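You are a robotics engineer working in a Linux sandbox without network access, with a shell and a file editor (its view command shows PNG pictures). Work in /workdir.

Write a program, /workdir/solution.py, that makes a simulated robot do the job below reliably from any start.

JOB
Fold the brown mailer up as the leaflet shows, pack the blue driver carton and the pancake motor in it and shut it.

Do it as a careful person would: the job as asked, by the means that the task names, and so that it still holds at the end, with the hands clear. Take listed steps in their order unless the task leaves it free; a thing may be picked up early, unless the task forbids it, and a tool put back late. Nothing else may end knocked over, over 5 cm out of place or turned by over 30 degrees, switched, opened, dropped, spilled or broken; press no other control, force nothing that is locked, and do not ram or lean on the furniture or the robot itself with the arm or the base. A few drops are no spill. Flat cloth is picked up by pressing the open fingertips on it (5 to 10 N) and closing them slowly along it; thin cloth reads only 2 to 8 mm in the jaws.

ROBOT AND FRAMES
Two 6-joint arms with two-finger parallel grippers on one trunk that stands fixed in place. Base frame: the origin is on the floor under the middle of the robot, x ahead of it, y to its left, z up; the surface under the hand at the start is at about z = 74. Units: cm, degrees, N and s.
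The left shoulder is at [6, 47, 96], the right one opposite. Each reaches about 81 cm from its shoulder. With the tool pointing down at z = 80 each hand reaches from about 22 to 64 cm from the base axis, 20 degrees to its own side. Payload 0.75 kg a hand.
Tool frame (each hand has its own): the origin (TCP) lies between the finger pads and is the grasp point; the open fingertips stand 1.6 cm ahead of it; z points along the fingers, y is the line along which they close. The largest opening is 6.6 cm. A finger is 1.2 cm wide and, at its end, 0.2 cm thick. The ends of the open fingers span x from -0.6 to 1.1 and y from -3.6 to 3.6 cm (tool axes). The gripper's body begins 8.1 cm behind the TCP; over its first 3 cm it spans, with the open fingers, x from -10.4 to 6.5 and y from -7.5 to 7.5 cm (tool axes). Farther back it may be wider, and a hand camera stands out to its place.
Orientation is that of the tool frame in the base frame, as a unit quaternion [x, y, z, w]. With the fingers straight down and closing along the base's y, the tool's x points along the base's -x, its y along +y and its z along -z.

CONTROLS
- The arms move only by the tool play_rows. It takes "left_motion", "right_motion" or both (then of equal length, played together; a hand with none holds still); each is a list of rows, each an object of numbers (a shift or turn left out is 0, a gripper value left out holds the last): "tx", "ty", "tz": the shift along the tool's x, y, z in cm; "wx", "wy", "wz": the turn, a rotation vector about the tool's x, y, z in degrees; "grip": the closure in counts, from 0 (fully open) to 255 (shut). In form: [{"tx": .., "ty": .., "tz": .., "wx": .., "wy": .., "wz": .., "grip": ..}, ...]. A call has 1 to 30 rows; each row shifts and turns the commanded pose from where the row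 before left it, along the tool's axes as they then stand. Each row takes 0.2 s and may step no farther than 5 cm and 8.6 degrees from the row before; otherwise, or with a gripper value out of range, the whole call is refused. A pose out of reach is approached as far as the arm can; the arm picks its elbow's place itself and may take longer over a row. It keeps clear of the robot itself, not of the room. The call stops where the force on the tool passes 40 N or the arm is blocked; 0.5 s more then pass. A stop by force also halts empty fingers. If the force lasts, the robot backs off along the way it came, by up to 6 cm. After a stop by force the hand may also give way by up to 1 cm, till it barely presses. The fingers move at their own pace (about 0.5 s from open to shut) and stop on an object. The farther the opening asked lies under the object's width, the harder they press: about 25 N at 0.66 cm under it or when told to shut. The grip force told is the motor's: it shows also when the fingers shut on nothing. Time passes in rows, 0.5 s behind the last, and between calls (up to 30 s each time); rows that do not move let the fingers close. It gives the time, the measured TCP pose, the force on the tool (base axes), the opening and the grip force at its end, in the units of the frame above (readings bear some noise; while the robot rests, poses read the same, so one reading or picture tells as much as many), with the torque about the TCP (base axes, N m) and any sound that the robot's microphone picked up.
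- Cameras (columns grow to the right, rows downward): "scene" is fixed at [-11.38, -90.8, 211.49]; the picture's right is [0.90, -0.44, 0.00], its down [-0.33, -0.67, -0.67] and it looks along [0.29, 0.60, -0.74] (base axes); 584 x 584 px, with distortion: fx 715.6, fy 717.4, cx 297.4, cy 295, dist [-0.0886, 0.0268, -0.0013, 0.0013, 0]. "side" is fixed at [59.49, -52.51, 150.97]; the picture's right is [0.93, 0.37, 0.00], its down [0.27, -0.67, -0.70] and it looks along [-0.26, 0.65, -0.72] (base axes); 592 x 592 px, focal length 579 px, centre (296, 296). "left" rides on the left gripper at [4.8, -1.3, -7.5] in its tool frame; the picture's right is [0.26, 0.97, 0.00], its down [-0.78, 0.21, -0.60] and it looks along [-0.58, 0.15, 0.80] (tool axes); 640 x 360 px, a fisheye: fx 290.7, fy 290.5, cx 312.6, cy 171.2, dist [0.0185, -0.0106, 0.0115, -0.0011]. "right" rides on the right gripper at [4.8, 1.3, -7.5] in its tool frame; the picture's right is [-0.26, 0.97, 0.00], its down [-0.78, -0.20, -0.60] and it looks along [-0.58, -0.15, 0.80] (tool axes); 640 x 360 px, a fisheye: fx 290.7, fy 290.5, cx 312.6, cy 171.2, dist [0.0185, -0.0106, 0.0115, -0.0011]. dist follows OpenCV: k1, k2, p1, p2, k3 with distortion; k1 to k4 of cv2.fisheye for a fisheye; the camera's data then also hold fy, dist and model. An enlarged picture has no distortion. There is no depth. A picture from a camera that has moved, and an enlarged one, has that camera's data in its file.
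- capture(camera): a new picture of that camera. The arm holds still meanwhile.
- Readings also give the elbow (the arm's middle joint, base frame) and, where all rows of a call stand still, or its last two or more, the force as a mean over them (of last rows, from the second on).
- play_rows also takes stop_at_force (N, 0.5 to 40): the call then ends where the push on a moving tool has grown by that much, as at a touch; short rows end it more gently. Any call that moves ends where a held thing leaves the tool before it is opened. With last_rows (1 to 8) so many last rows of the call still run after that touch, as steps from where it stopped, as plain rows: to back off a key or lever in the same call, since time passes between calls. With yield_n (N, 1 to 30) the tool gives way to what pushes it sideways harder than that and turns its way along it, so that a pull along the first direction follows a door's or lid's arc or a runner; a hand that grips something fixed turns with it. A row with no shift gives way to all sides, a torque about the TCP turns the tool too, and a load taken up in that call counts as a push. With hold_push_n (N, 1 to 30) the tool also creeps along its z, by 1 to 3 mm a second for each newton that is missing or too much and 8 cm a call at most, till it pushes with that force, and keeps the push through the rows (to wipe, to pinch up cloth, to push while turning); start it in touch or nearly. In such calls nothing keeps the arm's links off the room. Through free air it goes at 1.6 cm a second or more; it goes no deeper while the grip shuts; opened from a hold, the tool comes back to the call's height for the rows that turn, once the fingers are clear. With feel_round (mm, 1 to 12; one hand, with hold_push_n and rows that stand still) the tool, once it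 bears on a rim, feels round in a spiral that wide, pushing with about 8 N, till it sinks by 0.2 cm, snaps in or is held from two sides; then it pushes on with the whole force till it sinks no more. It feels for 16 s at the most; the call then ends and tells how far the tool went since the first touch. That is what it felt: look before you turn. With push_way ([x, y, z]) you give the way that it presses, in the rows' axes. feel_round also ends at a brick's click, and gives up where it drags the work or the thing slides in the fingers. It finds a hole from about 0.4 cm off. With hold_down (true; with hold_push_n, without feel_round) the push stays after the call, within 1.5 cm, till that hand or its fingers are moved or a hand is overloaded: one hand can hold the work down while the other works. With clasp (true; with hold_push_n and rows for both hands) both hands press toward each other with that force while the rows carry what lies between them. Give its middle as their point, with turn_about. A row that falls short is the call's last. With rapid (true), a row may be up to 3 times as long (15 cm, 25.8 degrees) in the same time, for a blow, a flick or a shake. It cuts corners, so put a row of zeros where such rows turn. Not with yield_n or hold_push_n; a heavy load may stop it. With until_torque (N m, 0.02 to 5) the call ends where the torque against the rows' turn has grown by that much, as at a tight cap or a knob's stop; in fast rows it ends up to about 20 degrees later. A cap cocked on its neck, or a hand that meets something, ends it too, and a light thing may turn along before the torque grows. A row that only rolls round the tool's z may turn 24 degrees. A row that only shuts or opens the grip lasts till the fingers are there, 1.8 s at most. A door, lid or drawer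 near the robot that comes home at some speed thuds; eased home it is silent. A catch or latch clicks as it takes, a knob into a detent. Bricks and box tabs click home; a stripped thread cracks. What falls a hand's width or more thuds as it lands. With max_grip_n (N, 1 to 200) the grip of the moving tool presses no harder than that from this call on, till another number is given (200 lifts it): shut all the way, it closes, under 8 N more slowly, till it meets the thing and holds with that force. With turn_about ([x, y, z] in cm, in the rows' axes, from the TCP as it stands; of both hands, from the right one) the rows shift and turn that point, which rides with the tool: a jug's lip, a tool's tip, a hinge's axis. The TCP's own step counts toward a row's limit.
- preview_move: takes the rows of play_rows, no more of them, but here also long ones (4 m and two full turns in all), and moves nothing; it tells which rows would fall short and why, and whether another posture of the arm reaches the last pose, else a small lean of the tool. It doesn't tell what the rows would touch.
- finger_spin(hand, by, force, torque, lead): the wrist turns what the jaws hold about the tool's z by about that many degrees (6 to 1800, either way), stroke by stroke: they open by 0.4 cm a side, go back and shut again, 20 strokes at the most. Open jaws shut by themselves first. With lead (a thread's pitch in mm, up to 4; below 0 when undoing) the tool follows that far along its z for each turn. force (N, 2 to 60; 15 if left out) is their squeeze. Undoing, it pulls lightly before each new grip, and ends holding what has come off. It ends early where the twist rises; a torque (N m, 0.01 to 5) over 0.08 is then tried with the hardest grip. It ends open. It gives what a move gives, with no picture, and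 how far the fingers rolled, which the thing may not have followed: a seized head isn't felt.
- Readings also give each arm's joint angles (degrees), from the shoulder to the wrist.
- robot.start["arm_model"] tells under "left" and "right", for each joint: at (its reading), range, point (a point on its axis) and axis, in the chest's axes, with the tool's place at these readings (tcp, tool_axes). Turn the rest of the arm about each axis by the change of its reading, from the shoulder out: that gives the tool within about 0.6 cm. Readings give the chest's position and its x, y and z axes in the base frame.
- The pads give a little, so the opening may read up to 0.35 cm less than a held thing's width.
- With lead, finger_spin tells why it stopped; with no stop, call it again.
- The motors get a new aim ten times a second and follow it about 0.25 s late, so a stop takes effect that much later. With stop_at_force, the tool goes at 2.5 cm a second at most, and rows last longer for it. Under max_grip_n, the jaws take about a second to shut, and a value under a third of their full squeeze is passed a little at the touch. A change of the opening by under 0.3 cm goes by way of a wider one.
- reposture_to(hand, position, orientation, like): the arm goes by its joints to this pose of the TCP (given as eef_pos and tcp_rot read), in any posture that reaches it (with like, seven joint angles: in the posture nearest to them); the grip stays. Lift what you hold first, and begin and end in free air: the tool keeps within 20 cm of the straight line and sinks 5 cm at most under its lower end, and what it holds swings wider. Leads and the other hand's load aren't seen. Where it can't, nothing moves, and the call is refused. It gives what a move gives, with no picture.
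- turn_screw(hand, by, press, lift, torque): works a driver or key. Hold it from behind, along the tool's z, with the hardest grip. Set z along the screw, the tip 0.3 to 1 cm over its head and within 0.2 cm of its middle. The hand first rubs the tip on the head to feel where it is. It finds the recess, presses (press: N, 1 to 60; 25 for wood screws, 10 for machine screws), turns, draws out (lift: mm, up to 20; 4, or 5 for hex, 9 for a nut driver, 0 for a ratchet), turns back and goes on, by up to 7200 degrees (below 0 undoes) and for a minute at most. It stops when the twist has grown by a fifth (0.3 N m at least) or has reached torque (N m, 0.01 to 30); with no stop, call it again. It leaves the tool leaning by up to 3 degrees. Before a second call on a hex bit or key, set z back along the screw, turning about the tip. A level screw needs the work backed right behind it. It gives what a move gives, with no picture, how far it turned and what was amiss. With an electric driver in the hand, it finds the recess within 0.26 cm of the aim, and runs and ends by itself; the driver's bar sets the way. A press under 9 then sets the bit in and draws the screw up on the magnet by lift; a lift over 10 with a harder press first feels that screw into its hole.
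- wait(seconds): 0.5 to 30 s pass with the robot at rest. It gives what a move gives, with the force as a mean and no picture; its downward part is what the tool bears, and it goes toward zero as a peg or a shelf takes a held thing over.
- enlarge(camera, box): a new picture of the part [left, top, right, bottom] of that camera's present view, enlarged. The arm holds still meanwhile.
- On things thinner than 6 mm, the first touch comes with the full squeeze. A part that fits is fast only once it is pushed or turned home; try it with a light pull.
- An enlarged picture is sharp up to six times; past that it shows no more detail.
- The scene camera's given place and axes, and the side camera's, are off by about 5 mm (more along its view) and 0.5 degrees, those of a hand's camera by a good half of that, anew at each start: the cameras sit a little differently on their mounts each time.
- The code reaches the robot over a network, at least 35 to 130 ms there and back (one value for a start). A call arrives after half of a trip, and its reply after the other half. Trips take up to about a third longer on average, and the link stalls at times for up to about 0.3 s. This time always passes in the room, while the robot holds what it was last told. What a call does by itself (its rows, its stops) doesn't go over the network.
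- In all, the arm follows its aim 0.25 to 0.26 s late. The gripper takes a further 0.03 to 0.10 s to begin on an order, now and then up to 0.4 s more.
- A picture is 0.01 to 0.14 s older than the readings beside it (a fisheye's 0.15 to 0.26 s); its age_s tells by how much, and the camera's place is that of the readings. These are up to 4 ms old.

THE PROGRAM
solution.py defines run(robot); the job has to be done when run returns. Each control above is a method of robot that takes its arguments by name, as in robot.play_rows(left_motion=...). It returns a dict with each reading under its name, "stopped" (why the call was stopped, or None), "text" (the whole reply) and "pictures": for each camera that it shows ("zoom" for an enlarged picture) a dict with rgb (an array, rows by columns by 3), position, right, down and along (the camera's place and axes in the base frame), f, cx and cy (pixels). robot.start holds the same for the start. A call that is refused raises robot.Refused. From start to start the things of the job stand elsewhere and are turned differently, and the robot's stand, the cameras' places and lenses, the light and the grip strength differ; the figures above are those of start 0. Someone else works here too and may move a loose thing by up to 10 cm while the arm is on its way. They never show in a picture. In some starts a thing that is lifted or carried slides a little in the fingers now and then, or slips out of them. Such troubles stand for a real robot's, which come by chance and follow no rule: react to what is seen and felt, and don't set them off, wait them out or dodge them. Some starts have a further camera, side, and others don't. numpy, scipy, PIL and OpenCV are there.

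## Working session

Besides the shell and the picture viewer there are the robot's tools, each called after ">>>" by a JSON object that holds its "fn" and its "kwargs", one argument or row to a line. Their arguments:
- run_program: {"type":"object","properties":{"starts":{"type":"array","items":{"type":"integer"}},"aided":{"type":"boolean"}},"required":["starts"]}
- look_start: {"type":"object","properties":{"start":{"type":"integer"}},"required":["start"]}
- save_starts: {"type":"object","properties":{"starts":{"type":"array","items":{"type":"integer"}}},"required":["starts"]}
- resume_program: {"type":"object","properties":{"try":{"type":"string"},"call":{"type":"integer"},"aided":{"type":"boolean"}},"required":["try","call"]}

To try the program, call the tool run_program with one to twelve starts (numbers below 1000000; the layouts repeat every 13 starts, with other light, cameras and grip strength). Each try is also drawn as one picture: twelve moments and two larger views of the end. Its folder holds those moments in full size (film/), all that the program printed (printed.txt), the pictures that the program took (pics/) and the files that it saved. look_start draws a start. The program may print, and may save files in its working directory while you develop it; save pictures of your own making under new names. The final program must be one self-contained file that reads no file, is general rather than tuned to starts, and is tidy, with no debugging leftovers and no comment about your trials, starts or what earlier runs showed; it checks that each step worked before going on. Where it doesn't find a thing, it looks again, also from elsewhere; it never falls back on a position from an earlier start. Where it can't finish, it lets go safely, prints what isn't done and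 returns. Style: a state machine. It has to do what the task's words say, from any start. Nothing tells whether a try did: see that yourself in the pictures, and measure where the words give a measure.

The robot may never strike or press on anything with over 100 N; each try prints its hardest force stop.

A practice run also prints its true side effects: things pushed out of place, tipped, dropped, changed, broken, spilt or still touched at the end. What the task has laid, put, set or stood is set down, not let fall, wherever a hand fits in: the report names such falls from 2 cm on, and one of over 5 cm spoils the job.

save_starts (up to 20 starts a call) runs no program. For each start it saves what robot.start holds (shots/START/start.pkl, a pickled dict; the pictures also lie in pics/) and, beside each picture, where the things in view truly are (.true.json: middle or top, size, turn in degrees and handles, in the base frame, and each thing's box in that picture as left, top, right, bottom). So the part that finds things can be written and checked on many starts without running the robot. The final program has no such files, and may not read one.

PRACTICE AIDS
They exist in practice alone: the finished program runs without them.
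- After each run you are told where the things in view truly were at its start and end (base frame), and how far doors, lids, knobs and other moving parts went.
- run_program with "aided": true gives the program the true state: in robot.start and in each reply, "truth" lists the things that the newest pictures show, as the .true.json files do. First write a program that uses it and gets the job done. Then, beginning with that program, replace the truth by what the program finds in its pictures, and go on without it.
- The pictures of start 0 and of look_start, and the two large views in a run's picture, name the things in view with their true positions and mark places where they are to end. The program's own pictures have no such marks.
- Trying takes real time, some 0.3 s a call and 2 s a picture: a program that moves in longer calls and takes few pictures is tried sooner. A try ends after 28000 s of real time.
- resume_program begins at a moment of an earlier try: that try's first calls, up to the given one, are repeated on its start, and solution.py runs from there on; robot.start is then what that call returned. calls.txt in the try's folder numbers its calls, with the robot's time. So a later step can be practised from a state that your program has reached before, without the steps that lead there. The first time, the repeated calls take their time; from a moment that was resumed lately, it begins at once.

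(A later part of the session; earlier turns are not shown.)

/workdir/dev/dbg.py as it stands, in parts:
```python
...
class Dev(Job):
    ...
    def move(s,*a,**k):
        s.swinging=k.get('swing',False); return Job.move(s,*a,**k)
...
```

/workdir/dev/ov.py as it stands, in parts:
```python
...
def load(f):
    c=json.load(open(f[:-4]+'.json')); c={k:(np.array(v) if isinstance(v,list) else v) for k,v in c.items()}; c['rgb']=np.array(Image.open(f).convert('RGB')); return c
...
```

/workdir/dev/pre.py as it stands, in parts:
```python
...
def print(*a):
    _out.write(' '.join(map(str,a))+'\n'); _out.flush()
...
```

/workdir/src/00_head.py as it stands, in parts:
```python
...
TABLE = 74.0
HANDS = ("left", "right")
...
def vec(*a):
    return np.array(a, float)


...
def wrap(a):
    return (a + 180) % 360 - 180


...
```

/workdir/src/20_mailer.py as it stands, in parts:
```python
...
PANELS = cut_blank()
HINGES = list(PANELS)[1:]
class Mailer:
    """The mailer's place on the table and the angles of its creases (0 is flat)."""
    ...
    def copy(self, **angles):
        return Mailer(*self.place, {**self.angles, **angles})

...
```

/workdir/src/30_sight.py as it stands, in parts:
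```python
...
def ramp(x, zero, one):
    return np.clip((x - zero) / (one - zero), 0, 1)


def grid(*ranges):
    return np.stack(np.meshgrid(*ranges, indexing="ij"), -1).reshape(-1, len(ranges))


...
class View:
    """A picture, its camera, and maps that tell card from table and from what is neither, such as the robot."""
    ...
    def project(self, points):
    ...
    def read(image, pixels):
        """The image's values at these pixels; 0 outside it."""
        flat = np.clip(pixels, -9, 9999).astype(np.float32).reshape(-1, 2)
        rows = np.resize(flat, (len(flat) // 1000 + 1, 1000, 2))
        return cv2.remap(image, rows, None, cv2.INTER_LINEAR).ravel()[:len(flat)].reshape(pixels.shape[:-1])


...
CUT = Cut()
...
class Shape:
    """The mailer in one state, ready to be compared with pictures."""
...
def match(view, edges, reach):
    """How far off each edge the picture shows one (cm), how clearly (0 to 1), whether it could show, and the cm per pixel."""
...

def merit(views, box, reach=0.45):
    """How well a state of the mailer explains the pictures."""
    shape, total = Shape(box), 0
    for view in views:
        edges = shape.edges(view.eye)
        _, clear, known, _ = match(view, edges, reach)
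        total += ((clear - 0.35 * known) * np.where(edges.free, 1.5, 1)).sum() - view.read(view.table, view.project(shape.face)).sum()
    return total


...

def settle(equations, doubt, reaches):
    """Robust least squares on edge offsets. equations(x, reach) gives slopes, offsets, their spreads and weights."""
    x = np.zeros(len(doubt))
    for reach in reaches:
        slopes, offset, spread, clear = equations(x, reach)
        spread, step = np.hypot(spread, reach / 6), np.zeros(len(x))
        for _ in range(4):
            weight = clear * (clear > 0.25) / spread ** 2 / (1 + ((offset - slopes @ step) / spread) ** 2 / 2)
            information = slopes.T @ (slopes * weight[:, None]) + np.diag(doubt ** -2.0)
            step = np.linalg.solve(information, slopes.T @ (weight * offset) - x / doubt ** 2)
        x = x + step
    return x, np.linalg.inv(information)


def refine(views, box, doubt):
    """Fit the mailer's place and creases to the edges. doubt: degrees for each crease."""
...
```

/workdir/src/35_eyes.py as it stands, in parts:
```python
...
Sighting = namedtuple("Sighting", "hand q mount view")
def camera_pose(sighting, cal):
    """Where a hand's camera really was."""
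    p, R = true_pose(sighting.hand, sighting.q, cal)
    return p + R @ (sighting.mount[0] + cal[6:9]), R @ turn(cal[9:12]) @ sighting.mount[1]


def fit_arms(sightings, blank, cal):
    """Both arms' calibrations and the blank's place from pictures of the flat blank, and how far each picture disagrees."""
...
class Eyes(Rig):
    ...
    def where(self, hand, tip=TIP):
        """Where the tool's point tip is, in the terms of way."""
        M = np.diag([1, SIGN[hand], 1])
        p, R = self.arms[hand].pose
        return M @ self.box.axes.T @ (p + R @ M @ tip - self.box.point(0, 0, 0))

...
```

```bash
cd /workdir && python3 - <<'EOF'
s=open('src/30_sight.py').read()
a=s.index('def merit'); b=s.index('def settle')
s=s[:a]+'''def moved_by(hinges):
    """Which panels these creases move."""
    return CUT.moves[[1 + HINGES.index(name) for name in hinges]].any(0)


def agreement(views, box, unsure=(), reach=0.45):
    """How many edge points the pictures bear out, how many they could, and how many points of card lie on bare table."""
    shape, sure, total = Shape(box), ~moved_by(unsure), np.zeros(3)
    for view in views:
        edges = shape.edges(view.eye)
        _, clear, known, _ = match(view, edges, reach)
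        weight = np.where(edges.free, 1.5, 1) * sure[edges.owner]
        total += clear @ weight, np.maximum(clear, known) @ weight, view.read(view.table, view.project(shape.face[sure[CUT.face_owner]])).sum()
    return total


def merit(views, box, unsure=()):
    return agreement(views, box, unsure) @ (1.2, -0.4, -1)


def locate(views, box, span, swivel, unsure=()):
    """Slide and turn the mailer over the table till its outline fits, from coarse to fine."""
    box, sure = box.copy(), ~moved_by(unsure)
    while span > 0.5:
        count = int(np.clip(span / 1.5, 4, 8))
        step = span / count
        trials = grid(*[np.linspace(-span, span, 2 * count + 1)] * 2, np.linspace(-swivel, swivel, 2 * int(np.ceil(swivel / step / 3)) + 1))
        turns, centre, shape = Rotation.from_euler("z", trials[:, 2], degrees=True).as_matrix(), box.point(0, 0, 0), Shape(box)
        votes = -0.05 * np.abs(trials / (step, step, 3 * step)).sum(1)
        for view in views:
            edges = shape.edges(view.eye)
            point, across = (a[edges.free & sure[edges.owner]][::1 + (step > 1)] for a in (edges.point, edges.across))
            sides = np.vstack([point - max(step, 0.4) * across, point + max(step, 0.4) * across]) - centre
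            pixels = view.project(sides @ turns.transpose(0, 2, 1) + (centre + trials * (1, 1, 0))[:, None])
            inside, outside = np.split(view.read(view.card - view.table, pixels), 2, axis=1)
            votes += (inside - outside).sum(1)
        box.place += trials[votes.argmax()]
        span, swivel = 1.5 * step, min(swivel, 6 * step)
    return box


def scan(views, box, name, limits, unsure=()):
    """The angle of one crease that fits best."""
    panel = PANELS[name]
    lever = np.linalg.norm(np.cross(panel.axis, CUT.point[moved_by([name])[CUT.owner]] - panel.pivot), axis=1).max()
    angles = np.r_[box.angles[name], np.arange(*limits, np.degrees(0.5 / max(lever, 5)))]
    return max(angles, key=lambda a: merit(views, box.copy(**{name: a}), unsure) - abs(a - box.angles[name]) / 12)


def track(views, box, loose, span=2.5, swivel=7):
    """The mailer's state in these pictures. loose: the creases that may have moved far, with their limits."""
    names = [name for name in HINGES if name in loose]
    guess = locate(views, box, span, swivel, names)
    box = max(box, guess, key=lambda state: merit(views, state, names)).copy()
    for i, name in enumerate(names):
        box.angles[name] = scan(views, box, name, loose[name], [later for later in names[i + 1:] if moved_by([name])[1 + HINGES.index(later)]])
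    box = refine(views, box, {name: 3 if name in loose else 1 for name in HINGES})
    for name in names:
        box.angles[name] = scan(views, box, name, np.clip(box.angles[name] + vec(-12, 12), *loose[name]))
    return refine(views, box, {name: 3 if name in loose else 0.5 for name in HINGES})


'''+s[b:]
s+='''

# ---------------------------------------------------------------- seeing the things to pack

Thing = namedtuple("Thing", "name hand length width")
MOTOR, CARTON = Thing("pancake motor", "right", 4.8, 4.8), Thing("driver carton", "left", 7.2, 4.6)
THICK = 1.8


def from_above(view, image, centre, span, height, step):
    """The image spread on a level plane: rows run along x, columns along y."""
    axis = np.arange(-span, span, step)
    spots = grid(centre[0] + axis, centre[1] + axis, [TABLE + height]).reshape(len(axis), len(axis), 3)
    return spots, view.read(image, view.project(spots))


def hue_of(view, thing):
    """Where a picture shows the carton's blue, or the motor's orange dots amid black."""
    if thing is CARTON:
        return ramp(-view.warmth, 0.2, 0.3)
    red, green = view.rgb[..., 0], view.rgb[..., 1]
    return ramp((red - green) / (red + green + 20), 0.17, 0.24) * ramp(red / view.white, 0.2, 0.3)


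def spot(views, thing):
    """Roughly where on the table the thing lies, or None."""
    votes = 0
    for view in views:
        spots, hue = from_above(view, hue_of(view, thing), (40, 5), 60, THICK, 0.25)
        if thing is MOTOR:
            dark = from_above(view, (1 - view.card) * ramp(view.tone, 0.4, 0.25), (40, 5), 60, THICK, 0.25)[1]
            hue = 4 * np.minimum(cv2.blur(hue, (15, 15)), cv2.blur(dark, (15, 15)) - 0.3).clip(0)
        votes = votes + cv2.blur(hue, (17, 17))
    votes *= (spots[..., 0] > 20) & (spots[..., 0] < 62) & (spots[..., 1] > -44)
    return spots.reshape(-1, 3)[votes.argmax(), :2] if votes.max() > 0.12 else None


def measure(view, thing, near):
    """The thing's place and turn if the picture shows all of it lying flat, else None."""
    body = hue_of(view, thing)
    if thing is MOTOR:
        body = np.maximum(body, (1 - view.card) * ramp(view.tone, 0.36, 0.26))
    spots, body = from_above(view, body, near, 14, THICK / 2, 0.1)
    body = cv2.morphologyEx((body > 0.5).astype(np.uint8), cv2.MORPH_CLOSE, np.ones((7, 7)))
    for contour in sorted(cv2.findContours(body, cv2.RETR_EXTERNAL, cv2.CHAIN_APPROX_NONE)[0], key=cv2.contourArea, reverse=True):
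        middle, sides, _ = cv2.minAreaRect(contour)
        at = spots[0, 0, :2] + 0.1 * vec(*middle[::-1])
        smear = THICK * np.linalg.norm(at - view.eye[:2]) / (view.eye[2] - TABLE)
        excess = 0.1 * np.sort(sides) - (thing.width, thing.length)
        if excess.min() > -0.5 and excess.max() < 0.6 + smear and 0.01 * cv2.contourArea(contour) > 0.65 * thing.width * thing.length:
            corners = cv2.boxPoints(cv2.minAreaRect(contour))
            dy, dx = max(corners[1] - corners[0], corners[2] - corners[1], key=np.linalg.norm)
            return vec(*at, 0 if thing is MOTOR else wrap(2 * np.degrees(np.arctan2(dy, dx))) / 2)
    return None
'''
open('src/30_sight.py','w').write(s)
EOF
cat > dev/c4.py <<'EOF'
exec(open('/workdir/dev/v.py').read())
for i in range(13):
    s=pickle.load(open(f'/workdir/shots/{i}/start.pkl','rb')); T={}
    for c in ('scene','side','left','right'):
        J=json.load(open(f'/workdir/shots/{i}/pics/000_{c}.true.json')); J=J if isinstance(J,list) else J['things']; T.update({t['name']:t for t in J})
    V=[View(s['pictures'][c]) for c in ('scene','left','right')]; t0=time.time()
    for th,n in ((MOTOR,'pancake motor'),(CARTON,'blue driver carton')):
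        true=vec(*T[n]['centre'][:2]); r=[spot([v],th) for v in V]+[spot(V,th)]
        print(i,n[:4],true,T[n]['yaw'],[None if x is None else (x-true).round(1).tolist() for x in r],[None if m is None else (m-(*true,0)).round(1).tolist() for m in [measure(v,th,true) for v in V]])
print(time.time()-t0)
EOF
python3 dev/c4.py
```

```text
0 panc [ 42.  -20.8] -80.0 [None, None, None, None] [None, None, None]
0 blue [31.2 41.9] -10.0 [[-1.2, -3.6], None, [-0.9, -2.1], [-1.2, -3.6]] [[0.3, -2.5, -11.7], None, None]
1 panc [ 26.4 -22.8] -96.0 [[0.9, 0.6], None, [1.1, -0.9], [0.9, -0.2]] [[-0.1, 0.8, 0.0], None, [0.6, -2.2, 0.0]]
1 blue [40.8 40. ] -6.0 [[-1.5, -0.8], [-0.0, 0.8], [-2.3, -5.2], [-0.3, -0.8]] [[-0.4, 0.7, -5.9], [1.6, 0.7, -6.0], [-1.5, -3.5, 0.0]]
2 panc [ 32.3 -24.1] -79.0 [None, None, [-0.5, 1.9], [-0.8, 1.4]] [None, None, [0.2, 0.1, 0.0]]
2 blue [41.2 46.3] -14.0 [[-2.2, -0.3], [-1.0, -0.3], [-2.7, -2.3], [-2.2, -1.5]] [None, [0.7, -0.4, -17.5], [-1.1, -0.3, -14.0]]
3 panc [ 43.7 -16.2] -113.0 [None, None, None, None] [None, None, [0.8, 1.7, 0.0]]
3 blue [31.9 43.7] -14.0 [[-1.9, 1.3], None, [0.9, -0.2], [1.1, 0.0]] [[-0.0, 0.4, -14.0], None, None]
4 panc [ 36.5 -21.3] -85.0 [None, None, [-2.2, 2.3], [-1.8, 2.3]] [None, None, [-1.5, 1.0, 0.0]]
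4 blue [27.7 45.6] 10.0 [[-1.7, 1.4], [-0.2, 1.1], None, [-0.7, 1.4]] [[-0.0, 1.0, 9.5], [1.0, 2.4, 9.2], None]
5 panc [ 46.7 -20.7] -82.0 [[-1.2, -1.8], None, None, [-1.2, -1.8]] [[-0.8, -0.6, 0.0], [-1.7, 2.6, 0.0], [1.1, 1.8, 0.0]]
5 blue [40.  30.7] 13.0 [[-2.2, -3.2], [-2.8, 0.1], [-1.5, 0.6], [-2.2, -0.2]] [[-1.1, -0.5, 11.3], [-1.2, 0.6, 12.7], [0.1, 2.7, 16.4]]
6 panc [ 29.5 -22.6] -91.0 [None, None, [2.8, -1.1], [2.8, -1.1]] [[-0.6, -2.1, 0.0], None, [2.8, -2.4, 0.0]]
6 blue [45.3 41.7] -26.0 [[-1.8, 0.3], [-1.3, 0.3], [-1.8, -7.0], [-1.5, 0.3]] [[-0.1, -1.0, -26.0], None, [-0.1, -5.6, -18.4]]
7 panc [ 35.3 -25.2] -84.0 [None, None, None, None] [[0.2, -0.5, 0.0], None, [-1.1, 0.6, 0.0]]
7 blue [46.9 43. ] -20.0 [[-1.4, -1.5], [-1.4, -0.8], [-2.9, -0.2], [-1.6, -1.0]] [[-0.1, -0.4, -19.3], [0.2, -1.2, -20.7], [-1.1, 1.1, -22.8]]
8 panc [ 28.2 -18.1] -72.0 [[0.3, -0.4], None, [-0.2, -0.6], [0.3, -0.6]] [[0.8, 0.9, 0.0], None, [-0.2, -2.0, 0.0]]
8 blue [34.6 44.5] 2.0 [[1.9, -1.8], None, None, [1.9, -1.8]] [[1.9, 1.1, -90.0], None, None]
9 panc [ 47.2 -21.2] -110.0 [[-1.2, -1.6], None, [1.8, -2.1], [0.5, -1.8]] [[-0.3, 0.1, 0.0], None, None]
9 blue [37.6 45.6] 7.0 [[-1.6, -1.6], [1.4, 0.9], [1.1, -7.9], [-0.6, -0.9]] [[-1.0, 0.7, -83.1], [3.1, 2.4, 7.4], [1.7, -7.0, 40.2]]
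10 panc [ 30.9 -25.5] -61.0 [[0.4, -0.5], None, None, [0.4, 0.8]] [[-0.3, 0.2, 0.0], None, [-0.3, 1.2, 0.0]]
10 blue [25.1 45.2] -5.0 [[-1.9, -0.2], None, None, [-1.9, -0.2]] [[-0.7, 1.2, -3.6], None, None]
11 panc [ 31.1 -20.6] -127.0 [None, None, None, None] [[-1.1, -1.2, 0.0], None, None]
11 blue [25.4 38.6] -28.0 [[-1.9, -0.1], None, None, [-1.9, -0.1]] [[-0.4, -1.5, -29.2], None, None]
12 panc [ 32.8 -19.6] -107.0 [[-2.8, 0.1], None, None, [-1.3, 0.1]] [[-0.2, 1.3, 0.0], [11.3, 1.2, 0.0], [0.3, -2.1, 0.0]]
12 blue [34.6 42.7] -46.0 [[-2.6, 0.0], [1.6, -1.0], [3.1, -7.5], [-2.6, 0.0]] [[-0.6, 0.9, -46.2], None, None]
0.7926409244537354
```

```bash
cd /workdir && python3 - <<'EOF'
s=open('src/30_sight.py').read()
a=s.index('def from_above')
s=s[:a]+'''def find(view, thing):
    """The thing's place and turn if the picture shows all of it lying flat, else None."""
    red, green = view.rgb[..., 0], view.rgb[..., 1]
    if thing is CARTON:
        mark = body = ramp(-view.warmth, 0.2, 0.3)
    else:
        mark = ramp((red - green) / (red + green + 20), 0.12, 0.18)
        body = np.maximum(mark, (1 - view.card) * ramp(view.tone, 0.36, 0.26))
    step, corner = 0.125, vec(18, -48)
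    pixels = view.project(grid(np.arange(corner[0], 64, step), np.arange(corner[1], 66, step), [TABLE + THICK / 2]).reshape(368, -1, 3))
    body, mark = (view.read(body, pixels) > 0.5).astype(np.uint8), view.read(mark, pixels)
    solid = np.zeros_like(body)
    cv2.drawContours(solid, cv2.findContours(cv2.morphologyEx(body, cv2.MORPH_CLOSE, np.ones((5, 5))), cv2.RETR_CCOMP, cv2.CHAIN_APPROX_SIMPLE)[0], -1, 1, -1)
    body = cv2.morphologyEx(body, cv2.MORPH_CLOSE, cv2.getStructuringElement(cv2.MORPH_ELLIPSE, (9, 9)))
    for hole in cv2.findContours(body, cv2.RETR_LIST, cv2.CHAIN_APPROX_SIMPLE)[0]:
        if cv2.contourArea(hole) * step ** 2 < 20:
            cv2.drawContours(body, [hole], -1, 1, -1)
    body = cv2.morphologyEx(body, cv2.MORPH_OPEN, cv2.getStructuringElement(cv2.MORPH_ELLIPSE, (7, 7) if thing is MOTOR else (3, 3)))
    found = []
    for contour in cv2.findContours(body, cv2.RETR_LIST, cv2.CHAIN_APPROX_SIMPLE)[0]:
        rectangle = cv2.minAreaRect(contour)
        column, row = rectangle[0]
        at = corner + step * vec(row, column)
        smear = THICK * np.linalg.norm(at - view.eye[:2]) / (view.eye[2] - TABLE)
        excess = step * np.sort(rectangle[1]) - (thing.width, thing.length)
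        colour = mark[max(0, int(row) - 14):int(row) + 15, max(0, int(column) - 14):int(column) + 15].mean()
        if -0.5 < excess.min() and excess.max() < 0.6 + smear and colour > 0.01 and body[int(row), int(column)] \\
                and cv2.contourArea(contour) * step ** 2 > 0.65 * thing.width * thing.length:
            corners = cv2.boxPoints(rectangle)
            dy, dx = max(corners[1] - corners[0], corners[2] - corners[1], key=np.linalg.norm)
            found.append((colour, *at, 0 if thing is MOTOR else wrap(2 * np.degrees(np.arctan2(dy, dx))) / 2))
    return vec(*max(found)[1:]) if found else None
'''
s=s.replace('''    solid = np.zeros_like(body)
    cv2.drawContours(solid, cv2.findContours(cv2.morphologyEx(body, cv2.MORPH_CLOSE, np.ones((5, 5))), cv2.RETR_CCOMP, cv2.CHAIN_APPROX_SIMPLE)[0], -1, 1, -1)
''','')
open('src/30_sight.py','w').write(s)
EOF
cat > dev/c4.py <<'EOF'
exec(open('/workdir/dev/v.py').read())
def f(v,th,true):
    m=find(v,th); return '-' if m is None else '(%.1f %.1f %.0f)'%tuple(m-(*true,0))
for i in range(13):
    s=pickle.load(open(f'/workdir/shots/{i}/start.pkl','rb')); T={}
    for c in ('scene','side','left','right'):
        J=json.load(open(f'/workdir/shots/{i}/pics/000_{c}.true.json')); J=J if isinstance(J,list) else J['things']; T.update({t['name']:t for t in J})
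    V=[View(s['pictures'][c]) for c in ('scene','left','right')]; t0=time.time()
    if i in (0,4,7,11):
        D=pickle.load(open(f'/workdir/runs/087_start{i}/cal.pkl','rb')); S=[Sighting(h,q,m,View(shot)) for h,q,m,shot in D['s']]
        cal=dict.fromkeys(HANDS,np.zeros(21)); blank=Mailer(*D['true'])
        for part in (S[:2]+S[-4:],S):
            for s in part: s.view.eye,s.view.axes=camera_pose(s,cal[s.hand])
            cal,blank,miss=fit_arms(part,blank,cal)
        V+=[s.view for s in S]
    for th,n in ((MOTOR,'pancake motor'),(CARTON,'blue driver carton')):
        true=vec(*T[n]['centre'][:2]); t0=time.time()
        print(i,n[:4],true,T[n]['yaw'],*[f(v,th,true) for v in V])
print(time.time()-t0)
EOF
python3 dev/c4.py
```

```text
0 panc [ 42.  -20.8] -80.0 (-0.2 -1.8 0) - - - - - (0.2 -0.0 0) (0.4 -2.5 0) - (0.2 -0.3 0) (0.4 -0.2 0) - (0.3 -0.2 0) - - - (0.1 -0.3 0) - - - - - (0.3 -0.1 0) - - - -
0 blue [31.2 41.9] -10.0 (0.3 -2.5 -10) - - - (-0.5 0.1 -9) - - - (-0.6 1.8 -90) - - - - (-0.5 0.2 -9) - (-0.5 0.2 -10) - (-0.2 0.2 -9) - (-0.5 0.2 -9) - - - - - - (-0.5 0.1 -9)
1 panc [ 26.4 -22.8] -96.0 (-0.1 0.9 0) - (0.5 -2.2 0)
1 blue [40.8 40. ] -6.0 (-0.4 0.7 -6) (1.6 0.7 -6) (-1.5 -3.4 0)
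2 panc [ 32.3 -24.1] -79.0 - - (0.3 0.1 0)
2 blue [41.2 46.3] -14.0 (-0.5 -1.0 -14) (0.7 -0.4 -18) (-1.1 -0.3 -14)
3 panc [ 43.7 -16.2] -113.0 (-0.2 0.4 0) - (0.7 1.6 0)
3 blue [31.9 43.7] -14.0 (-0.0 0.4 -14) - -
4 panc [ 36.5 -21.3] -85.0 - - (-1.4 0.9 0) - - - - - - - - - (0.4 -0.6 0) - (0.3 -0.6 0) - (0.2 -0.6 0) - (0.3 -0.5 0) - (0.3 -0.5 0) - (0.3 -0.4 0) - - - -
4 blue [27.7 45.6] 10.0 (-0.0 1.0 11) (1.0 2.5 9) - - (-0.5 -0.6 0) - - - (-0.4 2.6 -85) - (0.4 -1.2 88) - - (-0.6 -0.2 10) - (-0.7 -0.2 10) - (-0.3 -0.2 10) - (-0.6 -0.1 10) - - (-1.2 -0.5 -79) - - - (-0.5 -0.2 -80)
5 panc [ 46.7 -20.7] -82.0 (-0.7 -0.6 0) - (1.1 1.9 0)
5 blue [40.  30.7] 13.0 (-1.1 -0.4 13) (-1.2 0.6 13) (0.1 2.7 17)
6 panc [ 29.5 -22.6] -91.0 - - (2.8 -2.3 0)
6 blue [45.3 41.7] -26.0 (-0.1 -1.0 -27) - (-0.1 -5.7 -19)
7 panc [ 35.3 -25.2] -84.0 (0.3 -0.6 0) - (-1.2 0.5 0) - - - - (0.6 -1.7 0) - - - - (0.2 0.1 0) - (0.3 0.2 0) - (0.2 0.2 0) - - - (0.1 0.1 0) - (0.2 0.2 0) - - (0.1 0.5 0) -
7 blue [46.9 43. ] -20.0 (-0.1 -0.4 -19) (0.2 -1.2 -21) (-1.1 1.1 -23) - (-0.4 0.7 -18) - (-0.5 0.8 72) - (-0.2 2.6 76) - (-0.4 0.6 72) (-0.2 0.6 -21) - - - - - - - - - - - - (-0.1 0.6 74) - (-0.6 0.6 -18)
8 panc [ 28.2 -18.1] -72.0 (0.8 0.9 0) - (-0.2 -2.1 0)
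8 blue [34.6 44.5] 2.0 - - -
9 panc [ 47.2 -21.2] -110.0 (-0.4 0.2 0) - -
9 blue [37.6 45.6] 7.0 - (3.1 2.4 7) (1.8 -7.0 45)
10 panc [ 30.9 -25.5] -61.0 (-0.3 0.3 0) - (-0.3 1.2 0)
10 blue [25.1 45.2] -5.0 (-0.7 1.1 -3) - -
11 panc [ 31.1 -20.6] -127.0 (-1.0 -1.6 0) - - - - - - (-0.4 -1.8 0) (-0.1 0.4 0) - - - (-0.4 -0.8 0) - (-0.5 -1.0 0) - - - (-0.5 -0.7 0) - - - - - - (-0.5 -0.6 0) -
11 blue [25.4 38.6] -28.0 (-0.4 -1.5 -29) - - - (-0.3 -0.3 -27) - - - (-0.4 0.9 -85) (0.2 -0.5 -29) (1.1 -1.9 -90) - - (-0.3 -0.3 -28) - (-0.2 -0.4 -29) - - - - - - - - - - (-0.3 -0.3 -25)
12 panc [ 32.8 -19.6] -107.0 (-0.2 1.2 0) - (0.2 -2.2 0)
12 blue [34.6 42.7] -46.0 (-0.6 0.8 -46) - -
0.14139986038208008
```

```bash
cd /workdir && cat runs/*/out.txt | grep -E "^STOP" | cut -d' ' -f3- | sed -E 's/[-0-9.]+/N/g' | cut -c1-170 | sort | uniq -c | sort -rn | head -20; cat runs/*/out.txt | grep -E "NOTE" | sed -E 's/[-0-9.]+/N/g' | cut -c1-150 | sort | uniq -c | sort -rn | head -12; cat runs/079_start7/out.txt | cut -c1-260 | sed -E 's/ [LR](be|fe)=[-0-9.]*//g'; sed -n '/^def run/,$p' runs/079_start7/solution.py runs/075_start7/solution.py | grep -A12 '^def run'
```

```text
      8 stopped in row N (left hand): the force on the tool passed its limit at N N (the readings are from after the 
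      7 stopped in row N (right hand): the force on the tool passed its limit at N N (the readings are from after the
      3 stopped in row N (right hand): the held thing left the tool; the commanded pose is now the measured one
      1 time_s: N
      1 stopped in row N (left hand): the held thing left the tool; the commanded pose is now the measured one
      1 stopped in row N (left hand): the force on the tool passed its limit at N N (the readings are from after the
      1 stopped in row N (left hand): the arm was blocked (arm near the robot's body); the commanded pose is now the 
      6    NOTE N left hand out of reach, approached as far as the arm can: row N (row N: the arm would meet the robot's body; short by N cm and N degrees)
      4    NOTE N right hand out of reach, approached as far as the arm can: row N (row N: joint N at its end (N is at the shoulder); short by N cm and N degr
      4    NOTE N left hand out of reach, approached as far as the arm can: row N (row N: the arm can't take that pose from this posture; short by N cm and N 
      2    NOTE N right hand out of reach, approached as far as the arm can: row N (row N: the arm would meet the robot's body; short by N cm and N degrees)
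      2    NOTE N heard: click, click
      1    NOTE N left hand out of reach, approached as far as the arm can: row N (row N: joint N at its end (N is at the shoulder); short by N cm and N degre
[1 405s] start | box [34.5, 0.9, 74.1] 3.0 t0 B=85.6 F=90.5 lid=4.3 Ri=86.0 Ro=89.9 Rt=94.4
[4 411s] side | box [33.7, 2.3, 74.1] -1.0 t0 B=85.4 F=90.5 lid=3.6 Ri=86.0 Ro=89.6 Rt=93.4
[9 425s] pressed [-1.21  3.33  0.46] | r e=[-0.01 -0.03  0.16] F=[-4 -4 20] 
[10 425s] held | box [33.8, 2.5, 74.1] -1.0 t0 B=85.4 F=90.5 lid=3.6 Ri=86.0 Ro=89.6 Rt=93.4
[13 432s] pressed [ 0.26 23.93  0.06] | l e=[-0.11  0.13  0.05] F=[-5  4 11] 
[14 436s] at edge [ 0.25 22.9   0.06] | l e=[-0.16 -0.11 -0.01] F=[-2  8  4] | r e=[ 0.   -0.04  0.16] F=[-3 -5 23] 
[15 439s] started [ 0.34 22.71  1.89] | l e=[-0.07  0.02 -0.15] F=[-1  8 -6] | r e=[ 0.03 -0.05  0.16] F=[-3 -6 23] 
[17 446s] hooked | l e=[-0.08 -0.42  0.22] F=[0 6 3] | r e=[ 0.02 -0.05  0.16] F=[-3 -5 22] | box [33.9, 2.4, 74.1] -1.0 t0 B=85.4 F=90.5 Li=51.0 Lt=10.2 Ri=86.0 Ro=89.6 Rt=93.3
[19 450s] let go | l e=[-0.    0.01 -0.09] F=[ 6 -4 -4] | r e=[ 0.02 -0.04  0.16] F=[-2 -4 22] | box [33.9, 2.4, 74.1] -1.0 t0 B=85.4 F=90.5 Li=24.2 Lt=1.1 lid=3.6 Ri=86.0 Ro=89.6 Rt=93.3
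[23 461s] up | l e=[0.32 0.22 0.3 ] F=[-1  1 10] | r e=[ 0.05 -0.05  0.16] F=[-2 -4 22] | box [33.9, 2.4, 74.1] -1.0 t0 F=90.4 Li=57.5 Lo=90.1 Lt=13.8 Ri=86.1 Ro=89.6 Rt=93.3
[25 465s] over | l e=[0.27 0.28 0.09] F=[0 1 8] | r e=[ 0.01 -0.06 -0.17] F=[-4 -9  1] | box [33.9, 2.4, 74.1] -1.0 t0 B=85.4 F=90.4 Li=69.0 Lo=89.2 Lt=14.2 lid=3.6 Ri=86.1 Rt=93.3
[27 472s] rolled | l e=[-0.08  0.28 -0.49] F=[0 8 5] | r e=[-0.09 -0.27 -0.44] F=[ -5 -15   4] | box [33.7, 2.7, 74.1] -2.0 t0 B=85.5 F=90.4 Li=126.0 Lo=90.5 Lt=46.0 lid=3.6 Ri=86.1 Ro=89.6
[29 474s] floor | l e=[-0.08  0.29 -0.51] F=[1 5 0] | r e=[-0.11  0.22  0.05] F=[ -3 -11  18] | box [33.6, 2.7, 74.1] -2.0 t0 B=85.6 F=90.4 Li=122.0 Lo=90.4 Lt=55.4 lid=3.6 Ri=86.1 Ro=89.6
[31 476s] off | l e=[ 0.08  0.11 -0.04] F=[-4  3  4] | r e=[-0.13  0.3   0.05] F=[-1 -8 16] | box [33.6, 2.7, 74.1] -2.0 t0 B=85.6 F=90.4 Li=121.4 Lo=90.5 Lt=56.6 lid=3.6 Ri=86.1
   NOTE 32 heard: click, click
[33 480s] pressed | l e=[-0.19  0.05 -0.27] F=[-3  0 26] | r e=[-0.43  0.47  0.02] F=[-1 -7 17] | box [33.6, 2.7, 74.1] -2.0 t0 B=85.6 F=90.4 Li=86.0 Lo=90.0 Lt=94.4 lid=3.6 Ri=86.1 Ro=89.6
[36 486s] side | box [33.6, 2.7, 74.1] -2.0 t0 B=85.6 F=90.4 Li=86.0 Lo=89.6 Lt=93.3 lid=3.6 Ri=86.1 Rt=93.2
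def run(robot):
    j=Job(robot); j.look('start',(0,0,3),10)
    if MOCK:
        j.box=Mailer(35,0,0,{'front':88,'back':88,'lid':4,'right inner':90,'right top':90,'right outer':90,**{f'{a} {b} ear':88 for a in HANDS for b in ('front','back')}})
        j.move({'left':j.way('left',(-1.2,-8,1),tilt(29,9,90),grip=SHUT),'right':j.way('right',(0,9,7),tilt(58,6))},swing=True)
    j.side_off('right')
    j.go('left',j.way('left',(-1.2,26,12),tilt(20,8,90)),free=True)
    j.enter('right',15)
    j.look('held',(0,9,5),14)
    j.moving={'left outer','left top','left inner'}
    j.crease_side('left')
    j.side_wall('left')
from collections import namedtuple
--
def run(robot):
    j=Job(robot); j.look('start',(0,0,3),20)
    if MOCK: j.box.angles['back']=7
    j.moving={'front','left front ear','right front ear'}
    j.front_wall()
    j.moving={'back','lid','tuck','left wing'}
    j.back_wall()
    j.moving=set()
    j.overbend_back()
    if MOCK: j.box.angles.update(front=88,back=88,lid=4)
    j.shift('right',(35.3,-25.2),(35,-43),0)
    j.drag(SQUARE_PLACE+(SQUARE_PLACE-j.box.place)*.1)
    if np.abs(j.box.place-SQUARE_PLACE).max()>1.5: j.drag(SQUARE_PLACE+(SQUARE_PLACE-j.box.place)*.1)
```

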